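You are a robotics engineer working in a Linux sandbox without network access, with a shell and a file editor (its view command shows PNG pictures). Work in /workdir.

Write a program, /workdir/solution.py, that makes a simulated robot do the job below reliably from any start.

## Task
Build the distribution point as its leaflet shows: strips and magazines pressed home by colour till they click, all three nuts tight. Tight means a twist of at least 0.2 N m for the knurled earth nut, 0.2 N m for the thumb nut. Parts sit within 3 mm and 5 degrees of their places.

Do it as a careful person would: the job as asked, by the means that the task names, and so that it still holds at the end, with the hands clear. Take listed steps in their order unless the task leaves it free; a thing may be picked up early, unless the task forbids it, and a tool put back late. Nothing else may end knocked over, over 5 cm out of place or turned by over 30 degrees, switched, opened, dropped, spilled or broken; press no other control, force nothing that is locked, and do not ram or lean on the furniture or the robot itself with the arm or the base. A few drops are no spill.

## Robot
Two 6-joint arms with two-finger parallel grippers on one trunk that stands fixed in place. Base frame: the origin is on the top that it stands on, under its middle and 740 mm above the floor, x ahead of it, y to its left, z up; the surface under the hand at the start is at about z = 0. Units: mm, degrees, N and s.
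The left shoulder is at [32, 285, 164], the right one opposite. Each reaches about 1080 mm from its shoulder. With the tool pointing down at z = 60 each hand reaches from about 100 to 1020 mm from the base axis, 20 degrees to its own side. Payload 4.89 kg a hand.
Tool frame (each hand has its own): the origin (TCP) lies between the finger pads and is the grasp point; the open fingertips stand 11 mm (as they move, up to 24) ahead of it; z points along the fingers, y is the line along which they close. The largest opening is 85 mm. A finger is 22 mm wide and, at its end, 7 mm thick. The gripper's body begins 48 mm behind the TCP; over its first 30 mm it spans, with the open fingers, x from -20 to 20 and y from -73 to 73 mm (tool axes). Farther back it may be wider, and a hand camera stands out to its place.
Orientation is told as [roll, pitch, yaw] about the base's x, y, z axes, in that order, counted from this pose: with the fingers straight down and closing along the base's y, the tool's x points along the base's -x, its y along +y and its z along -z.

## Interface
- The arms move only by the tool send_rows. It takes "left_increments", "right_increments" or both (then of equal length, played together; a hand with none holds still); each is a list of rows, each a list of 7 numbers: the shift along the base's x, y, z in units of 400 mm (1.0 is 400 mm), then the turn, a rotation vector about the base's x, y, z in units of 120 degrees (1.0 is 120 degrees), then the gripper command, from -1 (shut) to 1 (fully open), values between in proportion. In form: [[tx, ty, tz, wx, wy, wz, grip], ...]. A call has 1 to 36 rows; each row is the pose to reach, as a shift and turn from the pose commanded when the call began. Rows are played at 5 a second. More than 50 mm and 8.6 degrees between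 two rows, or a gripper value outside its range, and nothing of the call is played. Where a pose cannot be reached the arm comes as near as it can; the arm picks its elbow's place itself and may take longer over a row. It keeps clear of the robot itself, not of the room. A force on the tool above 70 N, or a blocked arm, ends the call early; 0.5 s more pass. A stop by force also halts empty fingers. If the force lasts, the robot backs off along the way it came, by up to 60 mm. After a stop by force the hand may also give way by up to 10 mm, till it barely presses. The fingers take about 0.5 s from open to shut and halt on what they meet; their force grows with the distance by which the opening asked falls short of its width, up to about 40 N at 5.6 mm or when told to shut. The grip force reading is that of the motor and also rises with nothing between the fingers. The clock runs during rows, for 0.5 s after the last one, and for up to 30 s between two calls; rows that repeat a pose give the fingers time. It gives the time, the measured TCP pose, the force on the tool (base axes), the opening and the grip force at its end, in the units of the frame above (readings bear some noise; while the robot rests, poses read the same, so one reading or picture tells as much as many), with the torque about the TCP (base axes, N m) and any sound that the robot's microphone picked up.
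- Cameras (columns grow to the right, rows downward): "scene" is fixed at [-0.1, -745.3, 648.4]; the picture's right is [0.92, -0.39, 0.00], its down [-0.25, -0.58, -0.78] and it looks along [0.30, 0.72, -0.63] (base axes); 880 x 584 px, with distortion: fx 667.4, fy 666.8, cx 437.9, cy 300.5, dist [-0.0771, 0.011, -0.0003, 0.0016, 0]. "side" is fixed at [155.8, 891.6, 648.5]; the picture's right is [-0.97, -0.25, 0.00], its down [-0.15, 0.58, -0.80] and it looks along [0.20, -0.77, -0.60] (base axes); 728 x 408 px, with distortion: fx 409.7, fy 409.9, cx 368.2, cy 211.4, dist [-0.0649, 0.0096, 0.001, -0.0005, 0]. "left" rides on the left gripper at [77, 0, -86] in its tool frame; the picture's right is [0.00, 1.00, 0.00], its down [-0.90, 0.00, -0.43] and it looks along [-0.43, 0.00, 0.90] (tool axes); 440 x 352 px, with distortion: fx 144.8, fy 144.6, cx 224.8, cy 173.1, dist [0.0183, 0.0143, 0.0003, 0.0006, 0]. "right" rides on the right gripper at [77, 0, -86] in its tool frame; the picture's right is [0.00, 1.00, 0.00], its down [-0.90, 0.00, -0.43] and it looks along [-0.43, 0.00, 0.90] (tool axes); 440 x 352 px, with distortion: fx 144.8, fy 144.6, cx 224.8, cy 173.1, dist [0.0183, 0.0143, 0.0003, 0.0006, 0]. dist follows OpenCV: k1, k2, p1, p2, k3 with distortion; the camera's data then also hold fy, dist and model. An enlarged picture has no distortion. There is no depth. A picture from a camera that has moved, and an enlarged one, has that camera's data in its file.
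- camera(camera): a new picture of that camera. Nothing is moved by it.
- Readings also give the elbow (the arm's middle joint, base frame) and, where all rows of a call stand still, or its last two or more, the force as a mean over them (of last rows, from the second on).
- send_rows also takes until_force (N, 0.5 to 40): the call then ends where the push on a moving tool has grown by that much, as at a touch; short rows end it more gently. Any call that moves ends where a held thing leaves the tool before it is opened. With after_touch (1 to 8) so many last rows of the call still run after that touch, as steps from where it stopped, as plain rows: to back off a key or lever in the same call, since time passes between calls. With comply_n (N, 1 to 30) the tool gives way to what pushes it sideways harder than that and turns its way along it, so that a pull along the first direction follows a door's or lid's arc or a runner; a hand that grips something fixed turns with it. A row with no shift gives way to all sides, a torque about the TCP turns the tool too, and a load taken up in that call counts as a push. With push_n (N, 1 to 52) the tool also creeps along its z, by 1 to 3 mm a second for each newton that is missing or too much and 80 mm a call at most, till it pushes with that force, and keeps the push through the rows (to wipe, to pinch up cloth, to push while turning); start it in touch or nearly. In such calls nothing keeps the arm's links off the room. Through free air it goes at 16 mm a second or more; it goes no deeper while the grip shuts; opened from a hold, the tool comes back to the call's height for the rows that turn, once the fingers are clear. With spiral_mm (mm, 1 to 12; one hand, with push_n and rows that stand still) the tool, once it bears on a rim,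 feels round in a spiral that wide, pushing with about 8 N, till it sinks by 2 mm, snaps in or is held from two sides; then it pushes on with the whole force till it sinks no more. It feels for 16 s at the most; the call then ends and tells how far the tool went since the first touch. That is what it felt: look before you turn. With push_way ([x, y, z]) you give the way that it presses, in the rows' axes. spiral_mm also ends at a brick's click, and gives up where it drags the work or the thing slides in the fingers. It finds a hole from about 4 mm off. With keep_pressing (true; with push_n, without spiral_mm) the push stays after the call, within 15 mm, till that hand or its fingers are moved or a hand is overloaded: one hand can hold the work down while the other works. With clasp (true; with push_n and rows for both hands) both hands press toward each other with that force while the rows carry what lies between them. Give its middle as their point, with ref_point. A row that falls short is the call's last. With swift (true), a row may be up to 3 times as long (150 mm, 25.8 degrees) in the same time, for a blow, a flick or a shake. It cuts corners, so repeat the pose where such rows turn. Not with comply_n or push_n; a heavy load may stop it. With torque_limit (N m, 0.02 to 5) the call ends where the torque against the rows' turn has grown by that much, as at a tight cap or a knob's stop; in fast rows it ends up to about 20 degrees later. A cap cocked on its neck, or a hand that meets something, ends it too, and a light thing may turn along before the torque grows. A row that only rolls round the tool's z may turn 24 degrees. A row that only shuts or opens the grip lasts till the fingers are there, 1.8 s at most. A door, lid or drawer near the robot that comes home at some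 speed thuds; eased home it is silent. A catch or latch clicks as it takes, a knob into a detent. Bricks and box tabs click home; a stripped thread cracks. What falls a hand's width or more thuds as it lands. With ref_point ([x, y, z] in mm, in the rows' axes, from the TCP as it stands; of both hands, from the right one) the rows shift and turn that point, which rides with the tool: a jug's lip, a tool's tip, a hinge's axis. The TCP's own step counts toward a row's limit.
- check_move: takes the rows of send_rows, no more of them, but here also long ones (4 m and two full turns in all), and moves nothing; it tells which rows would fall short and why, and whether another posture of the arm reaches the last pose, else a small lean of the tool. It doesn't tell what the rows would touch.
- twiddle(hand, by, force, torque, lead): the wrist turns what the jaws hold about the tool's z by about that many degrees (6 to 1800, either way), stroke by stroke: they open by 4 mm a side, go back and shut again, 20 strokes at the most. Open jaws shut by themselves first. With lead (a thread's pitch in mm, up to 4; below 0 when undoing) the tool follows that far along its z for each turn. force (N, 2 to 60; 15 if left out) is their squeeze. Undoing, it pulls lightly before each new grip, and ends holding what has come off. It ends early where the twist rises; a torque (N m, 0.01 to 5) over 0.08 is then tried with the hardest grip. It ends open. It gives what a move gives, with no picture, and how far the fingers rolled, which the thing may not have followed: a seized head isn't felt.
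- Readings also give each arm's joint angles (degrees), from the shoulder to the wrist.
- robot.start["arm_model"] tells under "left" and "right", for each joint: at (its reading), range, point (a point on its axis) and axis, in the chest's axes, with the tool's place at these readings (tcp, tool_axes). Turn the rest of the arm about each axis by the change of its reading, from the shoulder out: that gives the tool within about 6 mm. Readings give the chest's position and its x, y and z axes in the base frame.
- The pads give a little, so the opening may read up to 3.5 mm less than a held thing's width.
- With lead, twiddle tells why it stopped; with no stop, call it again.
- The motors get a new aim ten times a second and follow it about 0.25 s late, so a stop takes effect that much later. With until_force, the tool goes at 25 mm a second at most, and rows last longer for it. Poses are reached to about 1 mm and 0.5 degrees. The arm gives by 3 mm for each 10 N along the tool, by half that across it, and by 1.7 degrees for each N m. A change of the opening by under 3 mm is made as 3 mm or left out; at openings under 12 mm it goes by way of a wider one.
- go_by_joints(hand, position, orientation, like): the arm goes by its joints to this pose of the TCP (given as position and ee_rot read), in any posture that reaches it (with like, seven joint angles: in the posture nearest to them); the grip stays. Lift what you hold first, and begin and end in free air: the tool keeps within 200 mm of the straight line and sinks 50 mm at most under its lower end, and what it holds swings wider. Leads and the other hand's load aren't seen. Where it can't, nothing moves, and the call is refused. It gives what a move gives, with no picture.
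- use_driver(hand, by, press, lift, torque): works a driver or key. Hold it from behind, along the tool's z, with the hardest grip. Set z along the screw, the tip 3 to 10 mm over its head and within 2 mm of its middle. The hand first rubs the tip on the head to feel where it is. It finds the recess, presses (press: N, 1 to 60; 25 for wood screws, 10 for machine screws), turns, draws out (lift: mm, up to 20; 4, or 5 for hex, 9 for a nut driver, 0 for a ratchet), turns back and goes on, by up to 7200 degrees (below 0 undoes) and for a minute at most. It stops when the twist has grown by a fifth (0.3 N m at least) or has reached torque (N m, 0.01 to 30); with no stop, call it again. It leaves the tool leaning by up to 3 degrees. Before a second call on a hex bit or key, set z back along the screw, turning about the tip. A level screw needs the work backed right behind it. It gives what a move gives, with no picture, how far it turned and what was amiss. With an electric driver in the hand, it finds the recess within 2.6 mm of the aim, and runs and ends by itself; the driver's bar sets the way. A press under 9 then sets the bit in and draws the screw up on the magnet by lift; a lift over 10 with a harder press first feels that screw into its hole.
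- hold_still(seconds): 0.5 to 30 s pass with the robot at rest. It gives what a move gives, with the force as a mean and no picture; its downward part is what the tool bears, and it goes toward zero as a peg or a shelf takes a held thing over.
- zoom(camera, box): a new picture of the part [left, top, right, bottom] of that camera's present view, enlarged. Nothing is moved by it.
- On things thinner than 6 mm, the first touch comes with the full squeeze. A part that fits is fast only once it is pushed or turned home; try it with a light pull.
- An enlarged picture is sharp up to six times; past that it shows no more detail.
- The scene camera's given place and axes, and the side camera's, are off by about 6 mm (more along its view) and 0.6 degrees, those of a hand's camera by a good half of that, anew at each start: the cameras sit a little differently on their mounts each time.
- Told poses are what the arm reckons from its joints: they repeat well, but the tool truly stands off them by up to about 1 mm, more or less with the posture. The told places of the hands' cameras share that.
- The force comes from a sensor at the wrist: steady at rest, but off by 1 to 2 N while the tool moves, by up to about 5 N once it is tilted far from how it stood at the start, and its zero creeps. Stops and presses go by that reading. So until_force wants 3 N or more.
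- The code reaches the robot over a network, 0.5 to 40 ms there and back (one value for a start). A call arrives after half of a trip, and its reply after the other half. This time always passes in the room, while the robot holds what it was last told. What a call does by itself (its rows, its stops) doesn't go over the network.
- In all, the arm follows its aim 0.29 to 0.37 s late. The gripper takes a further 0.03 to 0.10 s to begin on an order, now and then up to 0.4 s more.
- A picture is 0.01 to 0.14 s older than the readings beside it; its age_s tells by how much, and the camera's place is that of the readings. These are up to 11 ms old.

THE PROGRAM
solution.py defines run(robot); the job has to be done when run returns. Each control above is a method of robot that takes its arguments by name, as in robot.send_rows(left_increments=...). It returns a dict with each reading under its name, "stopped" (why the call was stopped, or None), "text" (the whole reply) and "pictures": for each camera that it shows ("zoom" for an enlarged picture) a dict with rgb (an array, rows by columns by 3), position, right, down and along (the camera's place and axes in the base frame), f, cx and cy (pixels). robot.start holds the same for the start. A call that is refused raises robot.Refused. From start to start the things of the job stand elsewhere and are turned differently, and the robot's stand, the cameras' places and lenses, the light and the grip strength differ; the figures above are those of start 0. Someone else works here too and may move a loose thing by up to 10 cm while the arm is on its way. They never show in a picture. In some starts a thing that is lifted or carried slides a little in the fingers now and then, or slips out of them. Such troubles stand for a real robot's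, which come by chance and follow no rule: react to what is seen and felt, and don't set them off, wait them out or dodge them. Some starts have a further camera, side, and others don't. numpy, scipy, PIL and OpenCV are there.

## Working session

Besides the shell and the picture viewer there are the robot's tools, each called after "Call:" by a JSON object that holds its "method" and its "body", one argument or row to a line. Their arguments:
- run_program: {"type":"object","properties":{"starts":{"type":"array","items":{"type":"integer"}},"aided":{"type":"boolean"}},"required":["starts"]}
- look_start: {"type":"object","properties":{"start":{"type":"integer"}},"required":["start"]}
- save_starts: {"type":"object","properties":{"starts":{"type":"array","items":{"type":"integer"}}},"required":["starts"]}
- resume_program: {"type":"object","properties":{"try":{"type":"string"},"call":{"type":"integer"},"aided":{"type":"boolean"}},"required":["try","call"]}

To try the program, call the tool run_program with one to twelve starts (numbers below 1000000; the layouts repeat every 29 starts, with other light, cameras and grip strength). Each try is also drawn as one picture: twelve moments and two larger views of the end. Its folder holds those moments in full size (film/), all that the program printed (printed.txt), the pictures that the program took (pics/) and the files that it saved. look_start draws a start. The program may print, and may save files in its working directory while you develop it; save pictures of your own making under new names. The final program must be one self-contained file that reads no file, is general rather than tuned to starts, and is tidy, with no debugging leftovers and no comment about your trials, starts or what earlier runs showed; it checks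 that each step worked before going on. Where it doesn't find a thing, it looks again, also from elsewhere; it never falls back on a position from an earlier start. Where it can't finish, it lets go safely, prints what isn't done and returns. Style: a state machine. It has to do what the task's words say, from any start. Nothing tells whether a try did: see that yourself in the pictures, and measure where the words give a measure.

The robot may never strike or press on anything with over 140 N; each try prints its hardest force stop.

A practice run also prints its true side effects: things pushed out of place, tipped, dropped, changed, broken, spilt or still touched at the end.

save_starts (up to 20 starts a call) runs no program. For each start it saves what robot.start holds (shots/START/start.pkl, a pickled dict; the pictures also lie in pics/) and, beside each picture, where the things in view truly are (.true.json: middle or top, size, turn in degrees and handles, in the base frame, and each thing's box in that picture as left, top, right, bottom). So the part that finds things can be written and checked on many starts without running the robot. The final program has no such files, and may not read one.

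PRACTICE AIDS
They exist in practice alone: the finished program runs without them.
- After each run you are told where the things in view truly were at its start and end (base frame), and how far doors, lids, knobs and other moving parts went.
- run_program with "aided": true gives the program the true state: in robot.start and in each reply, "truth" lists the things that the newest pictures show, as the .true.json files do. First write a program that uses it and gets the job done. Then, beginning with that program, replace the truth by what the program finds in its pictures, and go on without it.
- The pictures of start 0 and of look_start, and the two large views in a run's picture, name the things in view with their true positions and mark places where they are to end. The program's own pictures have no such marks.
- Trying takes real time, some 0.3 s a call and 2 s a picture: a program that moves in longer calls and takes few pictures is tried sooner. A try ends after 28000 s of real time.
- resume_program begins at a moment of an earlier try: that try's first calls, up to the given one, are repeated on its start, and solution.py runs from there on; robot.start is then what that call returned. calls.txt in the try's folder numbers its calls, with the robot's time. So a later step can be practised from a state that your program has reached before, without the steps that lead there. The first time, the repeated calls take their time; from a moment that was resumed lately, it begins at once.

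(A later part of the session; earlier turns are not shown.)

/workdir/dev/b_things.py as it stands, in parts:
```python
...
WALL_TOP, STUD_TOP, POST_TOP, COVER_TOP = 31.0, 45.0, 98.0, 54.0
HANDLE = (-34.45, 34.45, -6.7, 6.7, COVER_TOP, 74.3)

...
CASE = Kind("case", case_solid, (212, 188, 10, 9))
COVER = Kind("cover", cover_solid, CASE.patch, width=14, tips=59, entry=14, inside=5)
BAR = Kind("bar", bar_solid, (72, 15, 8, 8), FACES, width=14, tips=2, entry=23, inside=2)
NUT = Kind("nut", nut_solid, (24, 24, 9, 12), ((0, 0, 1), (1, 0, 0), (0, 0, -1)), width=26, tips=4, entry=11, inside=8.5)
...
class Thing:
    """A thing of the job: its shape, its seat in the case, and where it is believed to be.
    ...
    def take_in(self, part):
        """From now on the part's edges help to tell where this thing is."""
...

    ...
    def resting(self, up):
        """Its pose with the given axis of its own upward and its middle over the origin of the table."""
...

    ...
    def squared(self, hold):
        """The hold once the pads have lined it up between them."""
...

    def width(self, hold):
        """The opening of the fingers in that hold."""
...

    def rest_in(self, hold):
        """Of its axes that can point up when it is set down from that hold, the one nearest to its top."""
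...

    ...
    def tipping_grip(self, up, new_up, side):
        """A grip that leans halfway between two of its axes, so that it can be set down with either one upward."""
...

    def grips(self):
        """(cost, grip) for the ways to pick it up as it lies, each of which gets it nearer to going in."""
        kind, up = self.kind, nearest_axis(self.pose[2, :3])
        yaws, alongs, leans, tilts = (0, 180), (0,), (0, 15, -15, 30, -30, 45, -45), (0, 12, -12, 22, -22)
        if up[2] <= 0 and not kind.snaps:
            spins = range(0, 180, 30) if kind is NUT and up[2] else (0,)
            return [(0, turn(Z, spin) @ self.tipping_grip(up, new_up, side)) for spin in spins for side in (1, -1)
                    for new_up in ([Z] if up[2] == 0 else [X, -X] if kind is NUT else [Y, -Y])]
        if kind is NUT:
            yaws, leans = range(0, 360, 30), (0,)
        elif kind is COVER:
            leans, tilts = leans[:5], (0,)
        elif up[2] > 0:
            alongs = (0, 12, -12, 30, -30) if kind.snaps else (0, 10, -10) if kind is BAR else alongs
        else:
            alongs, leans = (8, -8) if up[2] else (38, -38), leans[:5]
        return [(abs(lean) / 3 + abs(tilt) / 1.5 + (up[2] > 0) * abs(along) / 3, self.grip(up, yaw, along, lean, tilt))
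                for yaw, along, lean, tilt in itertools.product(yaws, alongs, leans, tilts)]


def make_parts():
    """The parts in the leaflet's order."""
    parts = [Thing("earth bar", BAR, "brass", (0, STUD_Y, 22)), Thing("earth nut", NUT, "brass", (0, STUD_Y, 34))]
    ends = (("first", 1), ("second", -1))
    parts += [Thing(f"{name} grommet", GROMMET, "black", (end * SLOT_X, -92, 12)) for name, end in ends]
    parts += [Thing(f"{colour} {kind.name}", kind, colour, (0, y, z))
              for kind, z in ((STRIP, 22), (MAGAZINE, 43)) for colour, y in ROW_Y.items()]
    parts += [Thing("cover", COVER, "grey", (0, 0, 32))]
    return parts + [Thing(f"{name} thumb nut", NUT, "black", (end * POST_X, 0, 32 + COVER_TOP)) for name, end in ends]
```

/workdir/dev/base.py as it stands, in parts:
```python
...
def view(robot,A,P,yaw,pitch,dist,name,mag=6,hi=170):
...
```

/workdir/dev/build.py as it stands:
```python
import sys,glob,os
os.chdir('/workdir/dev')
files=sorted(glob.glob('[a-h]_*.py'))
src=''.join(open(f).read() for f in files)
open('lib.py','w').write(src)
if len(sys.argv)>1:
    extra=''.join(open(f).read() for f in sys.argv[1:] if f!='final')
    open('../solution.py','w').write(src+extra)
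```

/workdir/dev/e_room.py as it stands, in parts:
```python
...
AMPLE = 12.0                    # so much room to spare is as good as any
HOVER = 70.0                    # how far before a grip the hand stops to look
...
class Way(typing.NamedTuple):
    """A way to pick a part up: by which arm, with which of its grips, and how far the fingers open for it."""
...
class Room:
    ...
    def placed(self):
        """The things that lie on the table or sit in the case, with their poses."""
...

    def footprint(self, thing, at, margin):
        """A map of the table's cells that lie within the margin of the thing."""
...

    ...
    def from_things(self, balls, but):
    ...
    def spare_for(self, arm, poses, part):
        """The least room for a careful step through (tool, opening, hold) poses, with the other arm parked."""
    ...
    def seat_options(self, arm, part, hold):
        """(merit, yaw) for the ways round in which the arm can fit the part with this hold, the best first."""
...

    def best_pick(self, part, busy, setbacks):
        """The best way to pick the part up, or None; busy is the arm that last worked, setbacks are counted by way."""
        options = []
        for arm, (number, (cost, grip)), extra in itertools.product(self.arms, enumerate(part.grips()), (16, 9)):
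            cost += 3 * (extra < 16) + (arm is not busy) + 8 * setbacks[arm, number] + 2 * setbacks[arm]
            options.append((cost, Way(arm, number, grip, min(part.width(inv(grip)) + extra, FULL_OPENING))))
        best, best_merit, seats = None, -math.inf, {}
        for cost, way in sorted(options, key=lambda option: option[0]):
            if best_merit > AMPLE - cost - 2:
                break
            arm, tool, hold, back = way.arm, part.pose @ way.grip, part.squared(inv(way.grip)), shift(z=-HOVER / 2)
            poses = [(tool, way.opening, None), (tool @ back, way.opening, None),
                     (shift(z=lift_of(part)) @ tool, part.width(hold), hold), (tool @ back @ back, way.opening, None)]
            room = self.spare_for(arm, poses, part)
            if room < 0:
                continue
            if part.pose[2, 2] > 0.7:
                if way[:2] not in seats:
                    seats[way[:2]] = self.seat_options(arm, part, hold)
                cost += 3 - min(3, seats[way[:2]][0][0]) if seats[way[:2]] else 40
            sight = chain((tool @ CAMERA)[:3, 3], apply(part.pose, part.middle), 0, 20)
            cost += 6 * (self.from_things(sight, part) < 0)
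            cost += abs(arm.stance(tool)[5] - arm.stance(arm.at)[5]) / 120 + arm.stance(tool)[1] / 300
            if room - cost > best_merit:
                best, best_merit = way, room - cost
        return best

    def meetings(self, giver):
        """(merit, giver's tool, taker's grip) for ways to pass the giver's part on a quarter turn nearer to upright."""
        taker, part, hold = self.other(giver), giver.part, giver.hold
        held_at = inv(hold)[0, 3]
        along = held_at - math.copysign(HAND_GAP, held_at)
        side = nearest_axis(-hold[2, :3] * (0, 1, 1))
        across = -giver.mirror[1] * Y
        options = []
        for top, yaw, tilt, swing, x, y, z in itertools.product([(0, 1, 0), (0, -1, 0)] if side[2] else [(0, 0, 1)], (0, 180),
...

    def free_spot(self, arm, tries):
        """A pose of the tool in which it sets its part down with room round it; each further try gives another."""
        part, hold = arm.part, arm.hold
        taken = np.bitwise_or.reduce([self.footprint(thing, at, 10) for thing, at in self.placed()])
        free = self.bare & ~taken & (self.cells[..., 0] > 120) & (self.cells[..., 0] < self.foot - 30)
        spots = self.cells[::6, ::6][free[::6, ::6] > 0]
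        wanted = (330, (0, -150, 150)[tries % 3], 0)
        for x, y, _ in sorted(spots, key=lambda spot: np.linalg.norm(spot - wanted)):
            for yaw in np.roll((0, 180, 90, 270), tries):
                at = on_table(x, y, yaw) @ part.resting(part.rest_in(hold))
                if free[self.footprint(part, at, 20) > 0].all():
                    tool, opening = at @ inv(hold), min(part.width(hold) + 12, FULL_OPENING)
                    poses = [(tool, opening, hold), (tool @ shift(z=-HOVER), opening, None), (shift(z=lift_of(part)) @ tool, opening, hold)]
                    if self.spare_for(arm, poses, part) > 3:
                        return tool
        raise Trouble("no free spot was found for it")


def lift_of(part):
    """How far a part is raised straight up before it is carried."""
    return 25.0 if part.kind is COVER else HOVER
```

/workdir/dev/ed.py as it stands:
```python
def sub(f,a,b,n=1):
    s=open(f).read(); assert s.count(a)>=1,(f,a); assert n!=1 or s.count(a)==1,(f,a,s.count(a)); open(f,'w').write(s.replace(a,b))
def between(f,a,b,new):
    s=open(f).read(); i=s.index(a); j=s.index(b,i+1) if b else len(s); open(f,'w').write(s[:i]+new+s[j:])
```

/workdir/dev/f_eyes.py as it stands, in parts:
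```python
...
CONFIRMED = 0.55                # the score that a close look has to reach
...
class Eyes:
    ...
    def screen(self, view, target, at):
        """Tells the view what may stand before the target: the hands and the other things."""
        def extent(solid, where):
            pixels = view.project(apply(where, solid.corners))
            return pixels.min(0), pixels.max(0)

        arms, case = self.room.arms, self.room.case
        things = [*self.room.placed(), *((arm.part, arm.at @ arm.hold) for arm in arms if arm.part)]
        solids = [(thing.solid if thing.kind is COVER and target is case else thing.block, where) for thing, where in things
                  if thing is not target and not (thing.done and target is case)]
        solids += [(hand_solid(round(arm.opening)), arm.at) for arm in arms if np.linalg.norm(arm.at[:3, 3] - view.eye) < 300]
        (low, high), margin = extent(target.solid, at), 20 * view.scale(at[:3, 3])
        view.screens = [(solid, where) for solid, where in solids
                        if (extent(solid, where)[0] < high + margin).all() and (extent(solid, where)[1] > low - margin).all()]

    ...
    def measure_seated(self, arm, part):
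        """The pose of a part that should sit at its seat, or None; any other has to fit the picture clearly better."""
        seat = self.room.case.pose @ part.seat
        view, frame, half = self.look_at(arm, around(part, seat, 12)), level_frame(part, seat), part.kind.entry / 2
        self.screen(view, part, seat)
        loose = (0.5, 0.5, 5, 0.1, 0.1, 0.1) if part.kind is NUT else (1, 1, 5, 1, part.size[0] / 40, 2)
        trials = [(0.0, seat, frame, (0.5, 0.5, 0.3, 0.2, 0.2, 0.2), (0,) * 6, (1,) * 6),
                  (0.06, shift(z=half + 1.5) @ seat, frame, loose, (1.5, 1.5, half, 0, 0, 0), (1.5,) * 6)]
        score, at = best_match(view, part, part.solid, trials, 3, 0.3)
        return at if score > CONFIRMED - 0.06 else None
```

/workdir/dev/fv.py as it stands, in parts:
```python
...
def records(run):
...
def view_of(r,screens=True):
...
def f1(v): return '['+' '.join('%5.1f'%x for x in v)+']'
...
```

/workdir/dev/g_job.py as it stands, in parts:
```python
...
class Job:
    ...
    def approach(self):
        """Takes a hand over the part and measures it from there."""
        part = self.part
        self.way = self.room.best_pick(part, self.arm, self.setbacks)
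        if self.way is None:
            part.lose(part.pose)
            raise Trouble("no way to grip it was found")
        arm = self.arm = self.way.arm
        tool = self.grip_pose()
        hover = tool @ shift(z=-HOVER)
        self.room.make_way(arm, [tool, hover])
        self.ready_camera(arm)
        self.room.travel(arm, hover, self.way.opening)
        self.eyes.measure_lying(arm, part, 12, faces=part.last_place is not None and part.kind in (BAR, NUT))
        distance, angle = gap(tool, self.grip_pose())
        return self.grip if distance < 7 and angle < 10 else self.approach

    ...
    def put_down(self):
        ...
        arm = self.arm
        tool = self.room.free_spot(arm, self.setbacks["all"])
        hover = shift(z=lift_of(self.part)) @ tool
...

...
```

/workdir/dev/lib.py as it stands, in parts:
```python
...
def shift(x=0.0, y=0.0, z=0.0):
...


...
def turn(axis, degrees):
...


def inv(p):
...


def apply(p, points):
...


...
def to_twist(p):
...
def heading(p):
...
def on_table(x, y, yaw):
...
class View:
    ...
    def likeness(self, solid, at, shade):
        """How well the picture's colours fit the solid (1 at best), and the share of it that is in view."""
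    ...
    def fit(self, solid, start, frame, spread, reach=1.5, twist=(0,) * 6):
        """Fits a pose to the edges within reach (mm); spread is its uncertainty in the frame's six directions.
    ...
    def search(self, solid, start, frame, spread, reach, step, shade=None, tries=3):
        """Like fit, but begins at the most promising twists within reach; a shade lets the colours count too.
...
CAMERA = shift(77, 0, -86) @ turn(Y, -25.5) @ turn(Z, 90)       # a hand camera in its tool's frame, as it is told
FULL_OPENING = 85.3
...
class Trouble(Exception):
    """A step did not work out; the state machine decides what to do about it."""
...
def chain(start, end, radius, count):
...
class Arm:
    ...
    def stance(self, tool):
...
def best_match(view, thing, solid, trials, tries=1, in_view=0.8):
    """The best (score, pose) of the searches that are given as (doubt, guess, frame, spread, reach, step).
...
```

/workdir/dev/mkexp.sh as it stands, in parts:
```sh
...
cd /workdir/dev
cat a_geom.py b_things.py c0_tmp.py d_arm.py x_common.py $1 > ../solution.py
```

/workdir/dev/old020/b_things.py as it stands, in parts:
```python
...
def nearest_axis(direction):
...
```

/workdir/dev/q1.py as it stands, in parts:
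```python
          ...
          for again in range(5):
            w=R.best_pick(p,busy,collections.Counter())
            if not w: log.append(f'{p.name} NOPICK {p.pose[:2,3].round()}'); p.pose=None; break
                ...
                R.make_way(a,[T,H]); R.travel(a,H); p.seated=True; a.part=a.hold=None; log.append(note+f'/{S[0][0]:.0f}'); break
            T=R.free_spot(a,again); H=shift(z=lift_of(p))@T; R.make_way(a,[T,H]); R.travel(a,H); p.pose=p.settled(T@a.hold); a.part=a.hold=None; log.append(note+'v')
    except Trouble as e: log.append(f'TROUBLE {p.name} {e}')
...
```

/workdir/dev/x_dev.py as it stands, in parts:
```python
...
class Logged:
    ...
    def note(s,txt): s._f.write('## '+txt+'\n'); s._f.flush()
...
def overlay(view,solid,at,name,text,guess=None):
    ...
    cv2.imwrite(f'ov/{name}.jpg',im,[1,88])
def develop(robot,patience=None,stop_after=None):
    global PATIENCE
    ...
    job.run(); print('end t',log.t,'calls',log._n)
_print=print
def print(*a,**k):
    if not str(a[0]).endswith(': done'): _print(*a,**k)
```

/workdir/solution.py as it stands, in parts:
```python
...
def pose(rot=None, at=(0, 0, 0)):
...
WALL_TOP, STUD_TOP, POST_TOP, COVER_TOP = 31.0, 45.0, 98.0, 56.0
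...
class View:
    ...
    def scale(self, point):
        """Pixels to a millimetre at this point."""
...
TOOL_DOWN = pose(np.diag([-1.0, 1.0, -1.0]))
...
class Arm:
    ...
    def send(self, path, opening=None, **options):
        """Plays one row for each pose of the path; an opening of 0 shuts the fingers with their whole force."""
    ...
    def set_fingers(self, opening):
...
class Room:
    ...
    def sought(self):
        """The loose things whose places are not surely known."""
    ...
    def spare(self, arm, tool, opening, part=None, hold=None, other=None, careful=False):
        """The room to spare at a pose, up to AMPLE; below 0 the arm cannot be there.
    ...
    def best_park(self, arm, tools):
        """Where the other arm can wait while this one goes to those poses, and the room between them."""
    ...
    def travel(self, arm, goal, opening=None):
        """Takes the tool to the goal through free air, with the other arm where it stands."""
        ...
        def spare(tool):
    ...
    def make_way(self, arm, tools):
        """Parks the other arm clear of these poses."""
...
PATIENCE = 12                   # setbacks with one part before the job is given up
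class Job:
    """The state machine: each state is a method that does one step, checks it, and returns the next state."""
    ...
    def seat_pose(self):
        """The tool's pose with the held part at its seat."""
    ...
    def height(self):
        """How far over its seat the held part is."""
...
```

```bash
cd /workdir/dev; (python3 q1.py 10 0 1 2 3 4 5 6 7 8 9 > /tmp/qa.txt 2>&1 & python3 q1.py 11 0 1 2 3 4 5 6 7 8 9 > /tmp/qb.txt 2>&1; wait); cat /tmp/qa.txt /tmp/qb.txt; grep -A1 -E "== (16|19|20) " ../layouts.txt | grep -v == | cut -c1-400
```

```text
0 cpu 7 s 312 rL45v earth bar NOPICK [ 530. -146.] rL45v earth nut NOPICK [ 500. -148.] rL45/10 rL45/11 r>12>12/11 r>12>12/11 r>12>12/11 l>12>12/1 l>12>12/1 l>12>12/1 r/11 first thumb nut NOPICK [445. 139.] second thumb nut NOPICK [420.  85.]
1 cpu 8 s 334 rL45v earth bar NOPICK [164. 220.] rL45v rL45v r/12 rL45/2 second grommet NOPICK [ 488. -128.] r>12>12/11 r>12>12/11 l>12>12/11 r>12>12/1 l>12>12/1 r>12>12/1 r/11 rL45v first thumb nut NOPICK [ 312. -110.] second thumb nut NOPICK [470.  42.]
2 cpu 8 s 324 rL45v earth bar NOPICK [ 500. -206.] rL45v lL45v l/11 first grommet NOPICK [485. -30.] second grommet NOPICK [ 558. -287.] l>12>12/11 l>12>12/11 l>12>12/11 l>12>12/1 l>12>12/1 l>12>12/1 l/11 rL45v first thumb nut NOPICK [312. -80.] lL45nv second thumb nut NOPICK [312. -80.]
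3 cpu 9 s 327 earth bar NOPICK [ 205. -338.] rL45v rL45v l/12 first grommet NOPICK [ 232. -185.] rL45v r/12 l>12>12/11 r>12>12/11 r>12>12/11 l>12>12/1 r>12>12/1 l>12>12/1 l/12 first thumb nut NOPICK [468. -63.] lL45nv second thumb nut NOPICK [350. 138.]
4 cpu 6 s 291 rL45v earth bar NOPICK [176.  70.] rL45v earth nut NOPICK [178.  70.] rL45/6 lL45v l/11 l>12>12/11 l>12>12/11 l>12>12/11 r>12>12/1 l>12>12/1 l>12>12/1 l/11 first thumb nut NOPICK [473. 148.] second thumb nut NOPICK [491.  -2.]
5 cpu 6 s 299 earth bar NOPICK [ 403. -154.] rL45v earth nut NOPICK [ 402. -140.] first grommet NOPICK [ 384. -309.] rL45/9 r>12>12/11 r>12>12/11 r>12>12/11 l>12>12/1 l>12>12/1 l>12>12/1 r/12 lL45v first thumb nut NOPICK [320. -58.] lL45v second thumb nut NOPICK [320. -58.]
6 cpu 7 s 314 lL45v earth bar NOPICK [176. -20.] lL45v earth nut NOPICK [178. -20.] lL45/9 second grommet NOPICK [ 502. -348.] l>12>12/11 l>12>12/11 l>12>12/11 l>12>12/1 l>12>12/1 rL15>12>12/1 r/11 rL45v first thumb nut NOPICK [320. 138.] second thumb nut NOPICK [477.   8.]
7 cpu 10 s 339 rL45v earth bar NOPICK [200. 214.] rL45v rL45v l/12 rL45/2 rL45v r/12 r>12>12/11 l>12>12/11 l>12>12/11 l>12>12/1 l>12>12/1 l>12>12/1 r/11 first thumb nut NOPICK [481.  62.] rL45v second thumb nut NOPICK [ 350. -118.]
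8 cpu 5 s 318 rL45v earth bar NOPICK [374. -50.] rL45v earth nut NOPICK [372. -50.] first grommet NOPICK [ 90. -50.] second grommet NOPICK [ 521. -252.] r>12>12/12 r>12>12/12 r>12>12/12 l>12>12/1 l>12>12/1 r>12>12/2 r/12 rL45v first thumb nut NOPICK [380. -58.] rL45v second thumb nut NOPICK [380. -58.]
9 cpu 6 s 261 earth bar NOPICK [472.  20.] rL45v earth nut NOPICK [ 432. -110.] first grommet NOPICK [465. -41.] second grommet NOPICK [ 471. -328.] r>12>12/11 r>12>12/11 r>12>12/11 l>12>12/1 l>12>12/1 r>12>12/1 l/12 first thumb nut NOPICK [477.  88.] second thumb nut NOPICK [457. 169.]
0 cpu 7 s 197 earth bar NOPICK [ 356. -308.] rL45v r/12 lL45v l/11 second grommet NOPICK [422. -31.] l>12/11 r>12/11 l>11/11 l>12/1 r>12/1 l>12/1 r/11 first thumb nut NOPICK [452. 135.] second thumb nut NOPICK [422.  92.]
1 cpu 6 s 184 earth bar NOPICK [ 417. -234.] earth nut NOPICK [471. -62.] rL45v r/12 rL45v r/12 l>11/11 r>12/11 l>12/11 r>12/1 r>12/1 l>12/1 r/11 first thumb nut NOPICK [474.  48.] second thumb nut NOPICK [476. 219.]
2 cpu 7 s 208 rL45v r/11 lL45v l/12 first grommet NOPICK [478. -19.] rL45v r/11 r>12/11 l>12/11 r>12/11 l>12/1 r>12/1 l>12/1 l/11 first thumb nut NOPICK [498.  48.] second thumb nut NOPICK [482. 171.]
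3 cpu 8 s 211 earth bar NOPICK [ 200. -341.] rL45v r/10 rL45nv l/11 rL45v r/11 r>12/11 r>12/11 l>12/11 l>12/1 r>12/1 r>12/1 l/12 first thumb nut NOPICK [457.  59.] second thumb nut NOPICK [472. -69.]
4 cpu 5 s 195 rL45v r/11 earth nut NOPICK [473. -82.] rL45v r/12 lL45v l/12 l>11/11 r>12/11 l>12/11 r>12/1 l>11/1 r>12/1 l/11 first thumb nut NOPICK [475. 155.] second thumb nut NOPICK [490.   6.]
5 cpu 5 s 209 earth bar NOPICK [ 408. -151.] rL45v r/12 lL45v r/12 rL45nv r/12 r>12/11 l>12/11 r>12/11 l>12/1 r>12/1 l>12/1 r/12 first thumb nut NOPICK [405. 199.] second thumb nut NOPICK [409. 102.]
6 cpu 5 s 219 lL45v l/11 lL45v l/10 first grommet NOPICK [ 553. -369.] rL45v r/11 r>12/11 l>12/11 r>12/11 l>12/1 r>12/1 rL15>12/1 l/11 first thumb nut NOPICK [472.  14.] second thumb nut NOPICK [330. 109.]
7 cpu 7 s 196 rL45v r/10 rL45v r/12 rL45v r/11 second grommet NOPICK [482. 121.] r>12/11 l>11/11 r>12/11 l>12/1 l>12/1 l>12/1 r/11 first thumb nut NOPICK [479.  55.] second thumb nut NOPICK [484. 190.]
8 cpu 5 s 206 rL45v r/10 rL45v r/12 first grommet NOPICK [ 77. -47.] rL45v r/12 r>12/11 l>11/12 r>12/11 l>12/2 r>12/1 l>12/2 r/12 first thumb nut NOPICK [486.  47.] second thumb nut NOPICK [479. 152.]
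9 cpu 8 s 179 earth bar NOPICK [468.  24.] lL45v l/10 rL45v r/11 second grommet NOPICK [ 485. -326.] r>12/11 l>12/11 r>12/11 l>12/1 r>12/1 l>11/1 r/12 first thumb nut NOPICK [460. 176.] second thumb nut NOPICK [476.  80.]
```

```bash
cd /workdir/dev; cat > t9.py <<'E'
# assembly model on recorded case views; seated checks
from fv import *
import time
for run in sys.argv[1:]:
    case=Thing('case',CASE,'grey'); parts=make_parts(); done=[]
    for r in records(run):
        if r['caller']=='measure_seated':
            p=next(x for x in parts if x.name==r['name']); v=view_of(r); seat=r['start']; frame=r['frame']; half=p.kind.entry/2
            loose = (0.5, 0.5, 5, 0.1, 0.1, 0.1) if p.kind is NUT else (1, 1, 5, 1, p.size[0] / 40, 2)
            a=best_match(v,p,p.solid,[(0.0, seat, frame, (0.5, 0.5, 0.3, 0.2, 0.2, 0.2), (0,) * 6, (1,) * 6)],3,.3)
            b=best_match(v,p,p.solid,[(0.06, shift(z=half + 1.5) @ seat, frame, loose, (1.5, 1.5, half, 0, 0, 0), (1.5,) * 6)],3,.3)
            print(run,r['n'],'SEATED',p.name,'%.2f'%a[0],f1(to_twist(inv(seat)@a[1])),'%.2f'%b[0],f1(to_twist(inv(seat)@b[1])))
            if p not in done: done.append(p); case.take_in(p)
        if r['name']=='case' and len(done)>=9:
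            v=view_of(r); at0=r['start']
            v.screens=[(s,p) for s,p in v.screens if not any(np.linalg.norm(p[:3,3]-(at0@d.seat)[:3,3])<3 for d in done)]
            t=time.process_time()
            if r['kind']=='search': at,q=v.search(case.solid,at0,r['frame'],*r['args']); like=v.likeness(case.solid,at,'grey')[0]
            else: at,q=v.fit(case.solid,at0,r['frame'],*r['args']); like=0
            print(run,r['n'],r['caller'][8:],len(done),'old %.2f'%r['q'],f1(r['at'][:3,3]),'%.1f'%heading(r['at']),'new %.2f like %.2f'%(q,like),f1(at[:3,3]),'%.1f'%heading(at),'cpu %.1f'%(time.process_time()-t))
E
python3 t9.py 020_start3 020_start5
```

```text
020_start3 123 SEATED earth bar 0.87 [  0.6   0.1  -0.3   0.0  -0.1   0.0] 0.81 [  1.3   0.1  -1.1   0.4  -0.5   0.0]
020_start3 154 SEATED earth nut 0.70 [ -0.4  -0.1   0.2   0.0   0.0  -0.0] 0.67 [ -0.4   0.4  -0.8   0.0   0.0   0.0]
020_start3 181 SEATED first grommet 0.88 [  0.1   0.2   0.8  -0.1   0.0  -0.1] 0.84 [  0.3   0.2   1.2  -0.0  -0.1  -0.2]
020_start3 208 SEATED second grommet 0.89 [  0.3   0.1   0.5  -0.1   0.0  -0.1] 0.82 [  0.4   0.1   0.7  -0.1  -0.2  -0.1]
020_start3 239 SEATED green strip 0.81 [ -0.2  -0.4  -0.2  -0.1   0.0   0.1] 0.77 [  0.8  -0.0  -2.7   0.5  -1.3   0.0]
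020_start3 261 SEATED green strip 0.84 [ -0.2  -0.4  -0.1  -0.2  -0.1   0.1] 0.77 [ -0.4  -0.6  -0.5  -0.4   0.1   0.1]
020_start3 306 SEATED orange strip 0.78 [  0.0   0.2  -0.0  -0.1  -0.1   0.0] 0.78 [ -0.4  -0.0  -2.2  -0.5   1.1  -0.0]
020_start3 355 SEATED blue strip 0.83 [ -0.0   0.1  -0.1  -0.1  -0.1  -0.1] 0.79 [  0.6  -0.1  -0.8  -0.6  -1.3  -0.1]
020_start3 410 SEATED green magazine 0.89 [  0.0  -0.2  -0.1   0.0   0.0   0.2] 0.83 [ -0.2  -0.0  -0.4   0.3   0.2   0.2]
020_start3 439 SEATED orange magazine 0.89 [ -0.1   0.0  -0.2   0.0   0.0   0.1] 0.85 [ -0.4   0.0  -0.7  -0.0   0.3   0.1]
020_start3 473 lying 9 old 0.84 [329.0 -35.1  -0.1] -90.1 new 0.79 like 0.75 [329.1 -35.1  -0.2] -90.1 cpu 2.1
020_start3 478 seat 9 old 0.99 [328.9 -34.9  -0.1] -90.1 new 0.84 like 0.00 [329.0 -35.0  -0.1] -90.0 cpu 0.3
020_start3 485 lying 9 old 0.80 [328.5 -35.3  -0.2] -90.1 new 0.77 like 0.71 [328.6 -35.3  -0.2] -90.1 cpu 2.0
020_start3 486 SEATED blue magazine 0.89 [  0.3   0.0   0.1  -0.0   0.0  -0.1] 0.85 [  0.1  -0.0   0.3  -0.1   0.2  -0.1]
020_start3 500 lying 10 old 0.79 [328.6 -34.8  -0.1] -90.2 new 0.76 like 0.69 [328.7 -34.9  -0.2] -90.2 cpu 2.6
020_start3 505 seat 10 old 0.73 [328.5 -34.9  -0.2] -90.2 new 0.76 like 0.00 [328.5 -34.9  -0.5] -90.2 cpu 0.4
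020_start3 512 lying 10 old 0.71 [328.7 -35.0  -0.3] -90.3 new 0.73 like 0.69 [328.7 -35.0  -0.2] -90.2 cpu 2.5
020_start3 513 SEATED cover 0.71 [  0.3   0.7  -0.4  -0.0  -0.1   0.1] 0.60 [  0.3   0.7   7.5  -0.1  -0.1   0.1]
020_start3 527 lying 11 old 0.78 [328.9 -34.7  -0.3] -90.2 new 0.71 like 0.70 [329.0 -35.0  -0.3] -90.0 cpu 3.1
020_start3 532 seat 11 old 0.73 [329.2 -34.8  -0.5] -90.2 new 0.72 like 0.00 [329.0 -34.8  -0.1] -90.1 cpu 0.6
020_start3 543 lying 11 old 0.80 [328.8 -34.7  -0.6] -90.3 new 0.70 like 0.69 [328.8 -35.1  -0.7] -90.3 cpu 3.3
020_start3 544 SEATED first thumb nut 0.66 [ -0.2   0.1   0.2  -0.1   0.0  -0.0] 0.77 [ -0.5  -1.1  -0.1   0.0  -0.0  -0.0]
020_start3 594 lying 12 old 0.62 [329.8 -35.2   0.1] -91.9 new 0.65 like 0.60 [328.1 -35.0   0.7] -90.2 cpu 3.4
020_start3 599 seat 12 old 0.54 [328.7 -35.2   0.6] -91.8 new 0.33 like 0.00 [330.0 -35.1  -0.2] -91.8 cpu 0.6
020_start3 602 seat 12 old 0.36 [328.2 -35.3   0.9] -92.0 new 0.33 like 0.00 [326.7 -35.2   0.2] -92.0 cpu 0.6
020_start3 607 lying 12 old 0.62 [328.6 -35.3   0.1] -91.3 new 0.66 like 0.60 [327.8 -35.0   0.4] -90.2 cpu 3.3
020_start3 612 seat 12 old 0.55 [326.9 -35.4   0.4] -91.3 new 0.50 like 0.00 [327.4 -34.6  -0.2] -90.4 cpu 0.6
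020_start3 615 seat 12 old 0.57 [325.8 -34.7   0.6] -91.1 new 0.59 like 0.00 [327.1 -34.9   0.3] -90.5 cpu 0.6
020_start3 618 seat 12 old 0.59 [325.9 -34.4   0.6] -91.1 new 0.53 like 0.00 [327.2 -34.6   0.3] -90.5 cpu 0.6
020_start5 103 SEATED earth bar 0.79 [ -0.5  -0.2   0.1  -0.0  -0.2   0.0] 0.75 [ -0.2  -0.3   0.7  -0.0  -0.8   0.0]
020_start5 135 SEATED earth nut 0.79 [  0.4  -0.5   0.5   0.1   0.1  -0.0] 0.74 [  0.6  -0.7   1.3   0.0   0.0  -0.0]
020_start5 162 SEATED first grommet 0.89 [ -0.1   0.2   0.8  -0.1   0.0   0.0] 0.84 [  0.1   0.1   1.3  -0.1  -0.1   0.0]
020_start5 191 SEATED second grommet 0.85 [  0.2  -0.3   0.4  -0.0   0.1  -0.1] 0.80 [  0.3  -0.4   0.8  -0.0   0.1  -0.1]
020_start5 221 SEATED green strip 0.86 [ -0.1  -0.3   0.1  -0.1   0.1   0.1] 0.79 [ -0.2  -0.4  -0.3  -0.2   0.6   0.1]
020_start5 243 SEATED green strip 0.80 [  0.2   0.1   0.0  -0.2  -0.0  -0.1] 0.74 [  0.2  -0.1  -0.1  -0.5  -0.1  -0.1]
020_start5 289 SEATED orange strip 0.67 [  0.0  -0.2   0.2  -0.1   0.2   0.0] 0.61 [ -0.2  -0.2  -0.1  -0.3   0.8   0.1]
020_start5 316 SEATED blue strip 0.89 [ -0.0  -0.2   0.1   0.0   0.0  -0.3] 0.83 [  0.0  -0.1   0.3   0.1  -0.1  -0.3]
020_start5 364 SEATED green magazine 0.90 [ -0.3  -0.2   0.0   0.1   0.1   0.2] 0.83 [ -0.4  -0.0  -0.1   0.6   0.2   0.2]
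020_start5 391 SEATED orange magazine 0.89 [  0.0   0.1   0.0   0.1   0.1   0.0] 0.83 [  0.0   0.3   0.0   0.5   0.1   0.0]
020_start5 408 lying 9 old 0.86 [258.3 116.9   0.1] -91.9 new 0.83 like 0.81 [258.5 116.8  -0.2] -92.0 cpu 2.1
020_start5 413 seat 9 old 0.93 [258.5 116.9   0.6] -92.0 new 0.84 like 0.00 [258.7 116.9  -0.4] -91.9 cpu 0.3
020_start5 420 lying 9 old 0.84 [257.3 117.0  -0.2] -91.9 new 0.82 like 0.76 [257.4 117.0  -0.4] -91.9 cpu 2.1
020_start5 421 SEATED blue magazine 0.90 [  0.0  -0.1  -0.1   0.0  -0.1   0.1] 0.84 [ -0.1   0.0  -0.3   0.3   0.0   0.1]
020_start5 438 lying 10 old 0.53 [252.9 109.2   0.8] -90.5 new 0.47 like 0.45 [252.9 109.3   0.5] -90.5 cpu 2.6
020_start5 453 lying 10 old 0.84 [252.3  68.9   0.7] -90.4 new 0.76 like 0.74 [252.4  69.0   0.6] -90.4 cpu 2.6
020_start5 458 seat 10 old 0.74 [252.1  69.2   0.6] -90.4 new 0.69 like 0.00 [252.2  69.2   0.4] -90.4 cpu 0.4
020_start5 465 lying 10 old 0.83 [252.5  68.9   0.6] -90.4 new 0.74 like 0.72 [252.6  69.1   0.7] -90.4 cpu 2.6
020_start5 466 SEATED cover 0.80 [ -0.5   0.1  -0.3  -0.4   0.1  -0.4] 0.60 [ -0.8  -1.5   3.8  -0.3   0.1  -0.5]
020_start5 481 lying 11 old 0.73 [252.5  71.0   0.8] -90.4 new 0.65 like 0.53 [252.3  71.2   0.8] -90.7 cpu 3.2
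020_start5 486 seat 11 old 0.69 [252.0  71.1   0.7] -90.4 new 0.60 like 0.00 [252.1  71.4   0.7] -90.7 cpu 0.6
020_start5 498 lying 11 old 0.84 [251.8  69.8   0.5] -90.9 new 0.73 like 0.63 [252.0  70.0   0.8] -91.0 cpu 3.3
020_start5 499 SEATED first thumb nut 0.52 [ -0.2  -0.0   0.0   0.0  -0.1  -0.0] 0.60 [  1.2  -0.1   0.0   0.0   0.0  -0.0]
020_start5 513 lying 12 old 0.77 [248.6  71.4   0.3] -93.1 new 0.68 like 0.65 [252.4  69.5   0.5] -91.0 cpu 3.3
020_start5 518 seat 12 old 0.54 [248.7  70.0   0.1] -92.8 new 0.58 like 0.00 [250.6  70.8   0.3] -91.7 cpu 0.6
020_start5 521 seat 12 old 0.65 [248.8  70.1  -0.1] -92.8 new 0.78 like 0.00 [251.4  70.0   0.7] -91.2 cpu 0.6
020_start5 533 lying 12 old 0.72 [253.0  69.0  -0.6] -91.0 new 0.69 like 0.67 [252.6  69.7   0.1] -90.9 cpu 3.3
020_start5 534 SEATED second thumb nut 0.67 [ -0.2  -0.5  -0.3  -0.0   0.0   0.0] 0.77 [  0.0  -1.8   0.4   0.0   0.0  -0.0]
```

```bash
cd /workdir/dev; python3 - <<'E'
from ed import *
f='b_things.py'
between(f,'    def grips(self)','def make_parts','''    def grips(self, up):
        """(cost, grip) for the ways to pick it up with that axis upward; those that get it no nearer to upright cost most."""
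        kind, yaws, alongs = self.kind, (0, 180), (0,)
        leans, tilts, cost, tipping = (0, 15, -15, 30, -30, 45, -45), (0, 12, -12, 22, -22), 0, []
        if kind is NUT:
            yaws, leans = range(0, 360, 30 if up[2] else 180), (0,)
        elif kind is COVER:
            leans, tilts = leans[:5], (0,)
        elif up[2] > 0:
            alongs = (0, 12, -12, 30, -30) if kind.snaps else (0, 10, -10) if kind is BAR else alongs
        elif kind.snaps:
            alongs, leans = (8, -8) if up[2] else (38, -38), leans[:5]
        if up[2] <= 0 and not kind.snaps:
            leans, cost = leans[:5], DETOUR
            tipping = [(0, turn(Z, spin) @ self.tipping_grip(up, new_up, side))
                       for spin in range(0, 360, 30 if kind is NUT and up[2] else 360) for side in (1, -1)
                       for new_up in ([Z] if up[2] == 0 else [X] if kind is NUT else [Y, -Y])]
        return tipping + [(cost + abs(lean) / 3 + abs(tilt) / 1.5 + (up[2] > 0) * abs(along) / 3, self.grip(up, yaw, along, lean, tilt))
                          for yaw, along, lean, tilt in itertools.product(yaws, alongs, leans, tilts)]


''')
sub(f,'HANDLE = (','DETOUR = 40.0       # the cost of a grip after which a part has to be set down as it lay\nHANDLE = (')
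f='e_room.py'
between(f,'    def best_pick','    def meetings','''    def best_pick(self, part, at, busy, setbacks, least=-math.inf):
        """The best way to pick the part up from that pose, or None if none has the least merit.

        busy is the arm that last worked; setbacks are counted by arm and by way.
        """
        up, options = nearest_axis(at[2, :3]), []
        for arm, (number, (cost, grip)), extra in itertools.product(self.arms, enumerate(part.grips(up)), (16, 9)):
            cost += 3 * (extra < 16) + (arm is not busy) + 8 * setbacks[arm, number] + 2 * setbacks[arm]
            options.append((cost, Way(arm, number, grip, min(part.width(inv(grip)) + extra, FULL_OPENING))))
        best, seats = None, {}
        for cost, way in sorted(options, key=lambda option: option[0]):
            if least > AMPLE - cost - 2:
                break
            arm, tool, hold, back = way.arm, at @ way.grip, part.squared(inv(way.grip)), shift(z=-HOVER / 2)
            poses = [(tool, way.opening, None), (tool @ back, way.opening, None),
                     (shift(z=lift_of(part)) @ tool, part.width(hold), hold), (tool @ back @ back, way.opening, None)]
            room = self.spare_for(arm, poses, part)
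            if room < 0:
                continue
            if up[2] > 0:
                if way[:2] not in seats:
                    seats[way[:2]] = self.seat_options(arm, part, hold)
                cost += 3 - min(3, seats[way[:2]][0][0]) if seats[way[:2]] else DETOUR
            sight = chain((tool @ CAMERA)[:3, 3], apply(at, part.middle), 0, 20)
            cost += 6 * (self.from_things(sight, part) < 0)
            cost += abs(arm.stance(tool)[5] - arm.stance(arm.at)[5]) / 120 + arm.stance(tool)[1] / 300
            if room - cost > least:
                best, least = way, room - cost
        return best

''')
between(f,'    def free_spot','def lift_of','''    def free_spots(self, arm, tries):
        """Poses in which the arm can set its part down with room round it; each further try begins elsewhere."""
        part, hold = arm.part, arm.hold
        taken = np.bitwise_or.reduce([self.footprint(thing, at, 10) for thing, at in self.placed()])
        free = self.bare & ~taken & (self.cells[..., 0] > 120) & (self.cells[..., 0] < self.foot - 30)
        spots = self.cells[::8, ::8][free[::8, ::8] > 0]
        wanted, opening = (330, (0, -150, 150)[tries % 3], 0), min(part.width(hold) + 12, FULL_OPENING)
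        for x, y, _ in sorted(spots, key=lambda spot: np.linalg.norm(spot - wanted)):
            for yaw in np.roll((0, 180, 90, 270, 45, 225, 135, 315), tries):
                at = on_table(x, y, yaw) @ part.resting(part.rest_in(hold))
                tool = at @ inv(hold)
                poses = [(tool, opening, hold), (tool @ shift(z=-HOVER), opening, None), (shift(z=lift_of(part)) @ tool, opening, hold)]
                if free[self.footprint(part, at, 20) > 0].all() and self.spare_for(arm, poses, part) > 3:
                    yield at

    def best_spot(self, arm, tries):
        """A free spot for the arm's part, if possible one from which it can be picked up for its next step."""
        fallback = None
        for count, at in enumerate(self.free_spots(arm, tries)):
            if self.best_pick(arm.part, at, arm, collections.Counter(), AMPLE - DETOUR):
                return at
            fallback = at if fallback is None else fallback
            if count > (20 if at[2, 2] > 0.5 else 200):
                break
        if fallback is None:
            raise Trouble("no free spot was found for it")
        return fallback


''')
f='g_job.py'
sub(f,'self.room.best_pick(part, self.arm','self.room.best_pick(part, part.pose, self.arm')
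sub(f,'self.room.free_spot(arm, self.setbacks["all"])','self.room.best_spot(arm, self.setbacks["all"]) @ inv(arm.hold)')
sub('f_eyes.py','return at if score > CONFIRMED - 0.06 else None','return at if score > CONFIRMED - (0.15 if part.tight else 0.06) else None')
sub('q1.py','R.best_pick(p,busy','R.best_pick(p,p.pose,busy')
sub('q1.py','R.free_spot(a,again)','R.best_spot(a,0)@inv(a.hold)')
E
python3 build.py; (python3 q1.py 10 0 1 2 3 4 5 6 7 8 9 > /tmp/qa.txt 2>&1 & (python3 q1.py 11 0 1 2 3 4 5 6 7; python3 q1.py 0 16 19 20) > /tmp/qb.txt 2>&1; wait); cat /tmp/qa.txt /tmp/qb.txt | sed 's/ [lr]>1[12]>1[12]\/[0-9]*//g'
```

```text
0 cpu 13 s 432 rL45v lL45v l/11 lL45v lL45v l/12 rL45/10 rL45/11 r/11 rv rL45v rL45v r/11 rv rL45v rL45v r/11
1 cpu 15 s 432 rL45v rL45v l/10 lL45v lL45v l/12 rL45/2 rv rL45v r/11 r/11 rL45v rL45v r/11 rv rL45v rL45v r/11
2 cpu 13 s 395 rL45v rL45v r/11 rL45v rL45v r/12 rv rL45/12 rv rL45v r/11 l/11 rL45v rL45v r/12 lL45nv lL45v l/12
3 cpu 18 s 440 lv lL45v lL45v l/11 rL45v lL45v l/11 lv lL45/11 rL45v r/12 l/12 lv lL45v rL45v r/11 rL45nv rL45v r/11
4 cpu 20 s 409 rL45v rL45v r/11 rL45v rL45v l/12 rL45/6 lL45v l/11 l/11 lv lL45v lL45v l/12 lv lL45v lL45v l/12
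5 cpu 11 s 451 rv lL45v rL45v r/11 rL45v rL45v r/12 rv lL45/9 rL45v r/11 r/12 lL45v rL45v r/12 rL45v rL45v r/12
6 cpu 17 s 430 lL45v lL45v l/11 lL45v lL45v l/12 lL45/11 rv rL45v r/12 rL15>12>12/1 r/11 rL45v rL45v r/10 rv rL45v lL45v l/11
7 cpu 16 s 426 rL45v rL45v r/9 rL45v lL45v r/12 rL45/2 rL45v r/12 r/11 rv rL45v rL45v r/11 lL45v rL45v r/11
8 cpu 12 s 421 rL45v rL45v r/10 rL45v rL45v r/11 rv rL45v r/11 rv rL45v r/11 r/12 rL45v lL45v l/11 lL45v lL45v l/12
9 cpu 23 s 444 rv lL45v lL45v l/11 lL45v lL45v l/12 lv lL45/12 rv rL45/8 l/12 lv lL45v lL45v l/12 lv lL45v lL45v l/12
0 cpu 15 s 305 rv rL45v r/11 rL45v l/12 lL45v l/11 lv lL45v l/5 l>12/11 r>12/11 l>11/11 l>12/1 r>12/1 l>12/1 r/11 lv lL45v l/10 lL12nv lL45v l/10
1 cpu 13 s 279 rv rL45v l/10 lv lL45v l/12 lL45v l/11 lL45v l/12 l>11/11 r>12/11 l>12/11 r>12/1 r>12/1 l>12/1 r/11 rv rL45v r/11 rv rL45v r/11
2 cpu 11 s 281 rL45v r/11 lL45v l/10 lv lL45v l/12 rL45v r/11 r>12/11 l>12/11 r>12/11 l>12/1 r>12/1 l>12/1 l/11 lv lL45v l/11 lv lL45v l/12
3 cpu 13 s 280 lv lL45v l/11 rL45v r/12 rL45nv r/12 rL45v r/12 r>12/11 r>12/11 l>12/11 l>12/1 r>12/1 r>12/1 l/12 lnv lL45v l/11 lL12nv lL45v l/10
4 cpu 18 s 296 rL45v r/11 rv lL45v l/12 rL45v l/11 lL45v l/12 l>12/11 r>12/11 l>12/11 r>12/1 l>11/1 r>12/1 l/11 lL12v lL45v l/12 lv lL45v l/12
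5 cpu 12 s 294 rv lL45v r/11 rL45v r/12 lL45v l/11 rL45nv r/12 r>12/11 l>12/11 r>12/11 l>12/1 r>12/1 l>12/1 r/12 rL12v rL45v r/11 rL12v rL45v r/11
6 cpu 15 s 288 lL45v l/11 rL45v r/10 rv rL45v r/12 rL45v r/11 r>12/11 l>12/11 r>12/11 l>12/1 r>12/1 rL15>12/1 l/11 lv rL45v r/10 rL22v rL45v r/10
7 cpu 14 s 280 rL45v r/9 rL45v r/10 rL45v r/12 rv rL45v r/12 r>12/11 l>11/11 r>12/11 l>12/1 l>12/1 l>12/1 r/11 rL12v rL45v r/11 rv rL45v r/11
16 cpu 10 s 192 rL30/-1 rv l/11 rL45/4 rL45/5 r>12/11 rL15/11 r>12/11 r/1 r/1 r>12/1 lL15/12 r/11 r/12
19 cpu 10 s 176 rL22n/3 r/4 rL30/3 r/5 r/10 l/12 l>11/11 r/2 r>11/1 rL15>12/1 l/12 l/11 r/12
20 cpu 22 s 204 rL30/1 lL12/11 rv lL46/1 l/12 rL15/1 rL30>12/12 r/12 rL15/2 r/2 r>12/2 l/11 l/12 r/10
```

```bash
cd /workdir/dev; python3 - <<'E'
from ed import *
f='x_dev.py'
between(f,'def develop','_print=print','''def develop(robot,patience=None,stop_after=None,drops=None,skip=()):
    global PATIENCE,best_match
    if patience: PATIENCE=patience
    os.makedirs('ov',exist_ok=True); log=Logged(robot); job=Job(log); depth=[0]; k=[0]; tries={}
    def name_of(solid):
        for t in job.room.things:
            if solid is t.solid: return t.name
            if solid is t.sketch: return t.name+'~'
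        return next((a.part.name+'*' for a in job.room.arms if a.part and a.looks is solid),'pads')
    dump=open('fits.pkl','wb')
    def record(view,solid,caller,kind,start,frame,args,at,q,t,shade):
        name=name_of(solid); tw=to_twist(inv(frame)@at@inv(start)@frame); k[0]+=1
        like,shown=view.likeness(solid,at,shade) if shade else (0,0)
        log.note(f'  see {log._n}_{k[0]} {caller} {name} q={q:.2f} like={like:.2f}/{shown:.1f} d={f1(tw)} at={f1(at[:3,3])} yaw={heading(at):.1f} up={f1(at[2,:3])} px={view.scale(at[:3,3]):.1f} cpu={time.process_time()-t:.1f}')
        overlay(view,solid,at,f'{log._n:04d}_{k[0]}',f'{k[0]} #{log._n} {caller} {name} {q:.2f}')
        pickle.dump(dict(n=log._n,k=k[0],caller=caller,kind=kind,name=name,start=start,frame=frame,args=args,at=at,q=q,cam=view.pose,f=view.f,centre=view.centre,
            rgb=cv2.imencode('.png',view.rgb)[1],free=cv2.imencode('.png',view.free)[1],screens=[(s.all_low,s.all_high,p) for s,p in view.screens],tool=job.arm.at,side=job.arm.side,
            done=[p.name for p in job.room.parts if p.done and p.seated]),dump); dump.flush()
    def wrapv(kind):
        f=getattr(View,kind)
        def g(view,solid,start,frame,*a,**kw):
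            depth[0]+=1; t=time.process_time()
            try: at,q=f(view,solid,start,frame,*a,**kw)
            finally: depth[0]-=1
            if depth[0]==0:
                caller=sys._getframe(1).f_code.co_name
                if caller=='measure': caller=sys._getframe(2).f_code.co_name
                if name_of(solid)[-1]=='*':
                    best=tries.setdefault(log._n,[]); best.append(q)
                    if len(best)>1 and q<max(best[:-1])+0.03: return at,q
                record(view,solid,caller,kind,start,frame,a,at,q,t,a[3] if kind=='search' and len(a)>3 else None)
            return at,q
        setattr(View,kind,g)
    wrapv('search'); wrapv('fit'); bm=best_match
    def best_match(view,thing,solid,trials,*a):
        depth[0]+=1; t=time.process_time()
        try: q,at=bm(view,thing,solid,trials,*a)
        finally: depth[0]-=1
        caller=sys._getframe(1).f_code.co_name
        if caller!='identify' or q>0.55 or thing.last_place is not None and thing.pose is None: record(view,solid,caller,'match',trials[0][1],trials[0][2],(trials,*a),at,q,t,thing.halo)
        return q,at
    dice=np.random.default_rng(int(abs(robot.start['left_position'][0]*1000+robot.start['right_position'][1]*10))); dropped=set()
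    for p in job.room.parts: p.done=p.name in skip
    def drop():
        arm,part,room=job.arm,job.part,job.room; dropped.add(part.name); mode=drops(part,dice)
        if not mode: return
        for _ in range(200):
            if mode=='case':
                spot=(job.case.pose@part.seat)[:2,3]*0.5+job.case.pose[:2,3]*0.5+dice.uniform(-55,55,2)*(0.5 if part.kind is COVER else 1)
                tool=on_table(*spot,dice.uniform(0,360))@shift(z=POST_TOP+24)@inv(arm.hold)
            else:
                tool=shift(*dice.uniform(-120,120,2),dice.uniform(30,70))@pose(at=arm.at[:3,3])@turn(Z,dice.uniform(0,360))@turn((X,Y)[dice.integers(2) if not part.kind.snaps and part.kind is not BAR else 0],dice.uniform(50,85))@TOOL_DOWN
                if np.linalg.norm((tool-job.case.pose)[:2,3])<190 or tool[0,3]>470: continue
            if room.spare(arm,tool,60,part,arm.hold)>2 and room.best_park(arm,[tool])[1]>2:
                room.make_way(arm,[tool]); room.travel(arm,tool); arm.set_fingers(70); arm.send([arm.at]*3); arm.set_fingers(0); raise Trouble('TEST DROP '+mode)
    def wraps(name):
        f=getattr(job,name)
        def g():
            a=job.arm; hold=f' hold={f1(to_twist(a.hold@job.way.grip))}' if a.part and job.way and job.way.arm is a else f' HOLD={f1(to_twist(a.hold))}' if a.part else ''
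            log.note(f'STATE {name} {job.part.name} {a.side} t={log.t:.0f} call={log._n} way={job.way and (job.way.number,round(job.way.opening))}{hold}')
            if stop_after and name=='choose' and job.room.parts[stop_after-1].done: return job.finish
            try:
                if drops and name in('carry','hand_over') and job.part.name not in dropped: drop()
                r=f()
            except (Trouble,robot.Refused) as e: log.note(f'TROUBLE in {name}: {e}'); print(f'[t={log.t:.0f} call={log._n} {name}]',end=' '); raise
            if name in('press','tighten'): log.note(f'  height {job.height():.2f}')
            if name=='find': log.note('FOUND '+'; '.join(f'{t.name} {f1(apply(t.pose,t.middle))} {t.score:.2f}' for t in job.room.things if t.pose is not None and (t is job.part or log.t<100 or t is job.case))+' MISSING '+str([t.name for t in job.room.sought() if t.pose is None]))
            if drops and name=='give_up': job.part.done=True; job.arm.part=None; return job.choose
            return r
        setattr(job,name,g)
    for name in 'begin choose find approach grip hand_over put_down let_go carry line_up press tighten release check recover give_up finish'.split(): wraps(name)
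    sink=job.sink
    def sink2(force):
        r=sink(force); log.note(f'  sink {force} -> height {job.height():.2f} side {f1((job.arm.at-job.seat_pose())[:2,3])} {"SNAP" if "snap" in r else ""}'); return r
    job.sink=sink2
    try: job.run()
    except Exception: traceback.print_exc(file=sys.stdout)
    print('end t',log.t,'calls',log._n)
''')
sub(f,'''def print(*a,**k):
    if not str(a[0]).endswith(': done'): _print(*a,**k)''','''def print(*a,**k):
    if not str(a[0]).endswith(': done'): _print(*[str(x)[:130] for x in a],**k)''')
sub('f_eyes.py','''if thing is not target and not (thing.done and target is case)]''','''if thing is not target and not (thing.done and target is case)]''')
E
cat > x_run.py <<'E'
def run(robot): develop(robot,patience=50,drops=lambda part,dice:'table',skip=('green strip','green magazine','blue magazine','blue strip','cover','first thumb nut','second thumb nut'))
E
python3 build.py x_dev.py x_run.py; python3 -m pyflakes ../solution.py 2>/dev/null | head; python3 -c "
import sys; sys.path.insert(0,'/workdir'); import solution"
```

```text
(no output)
```

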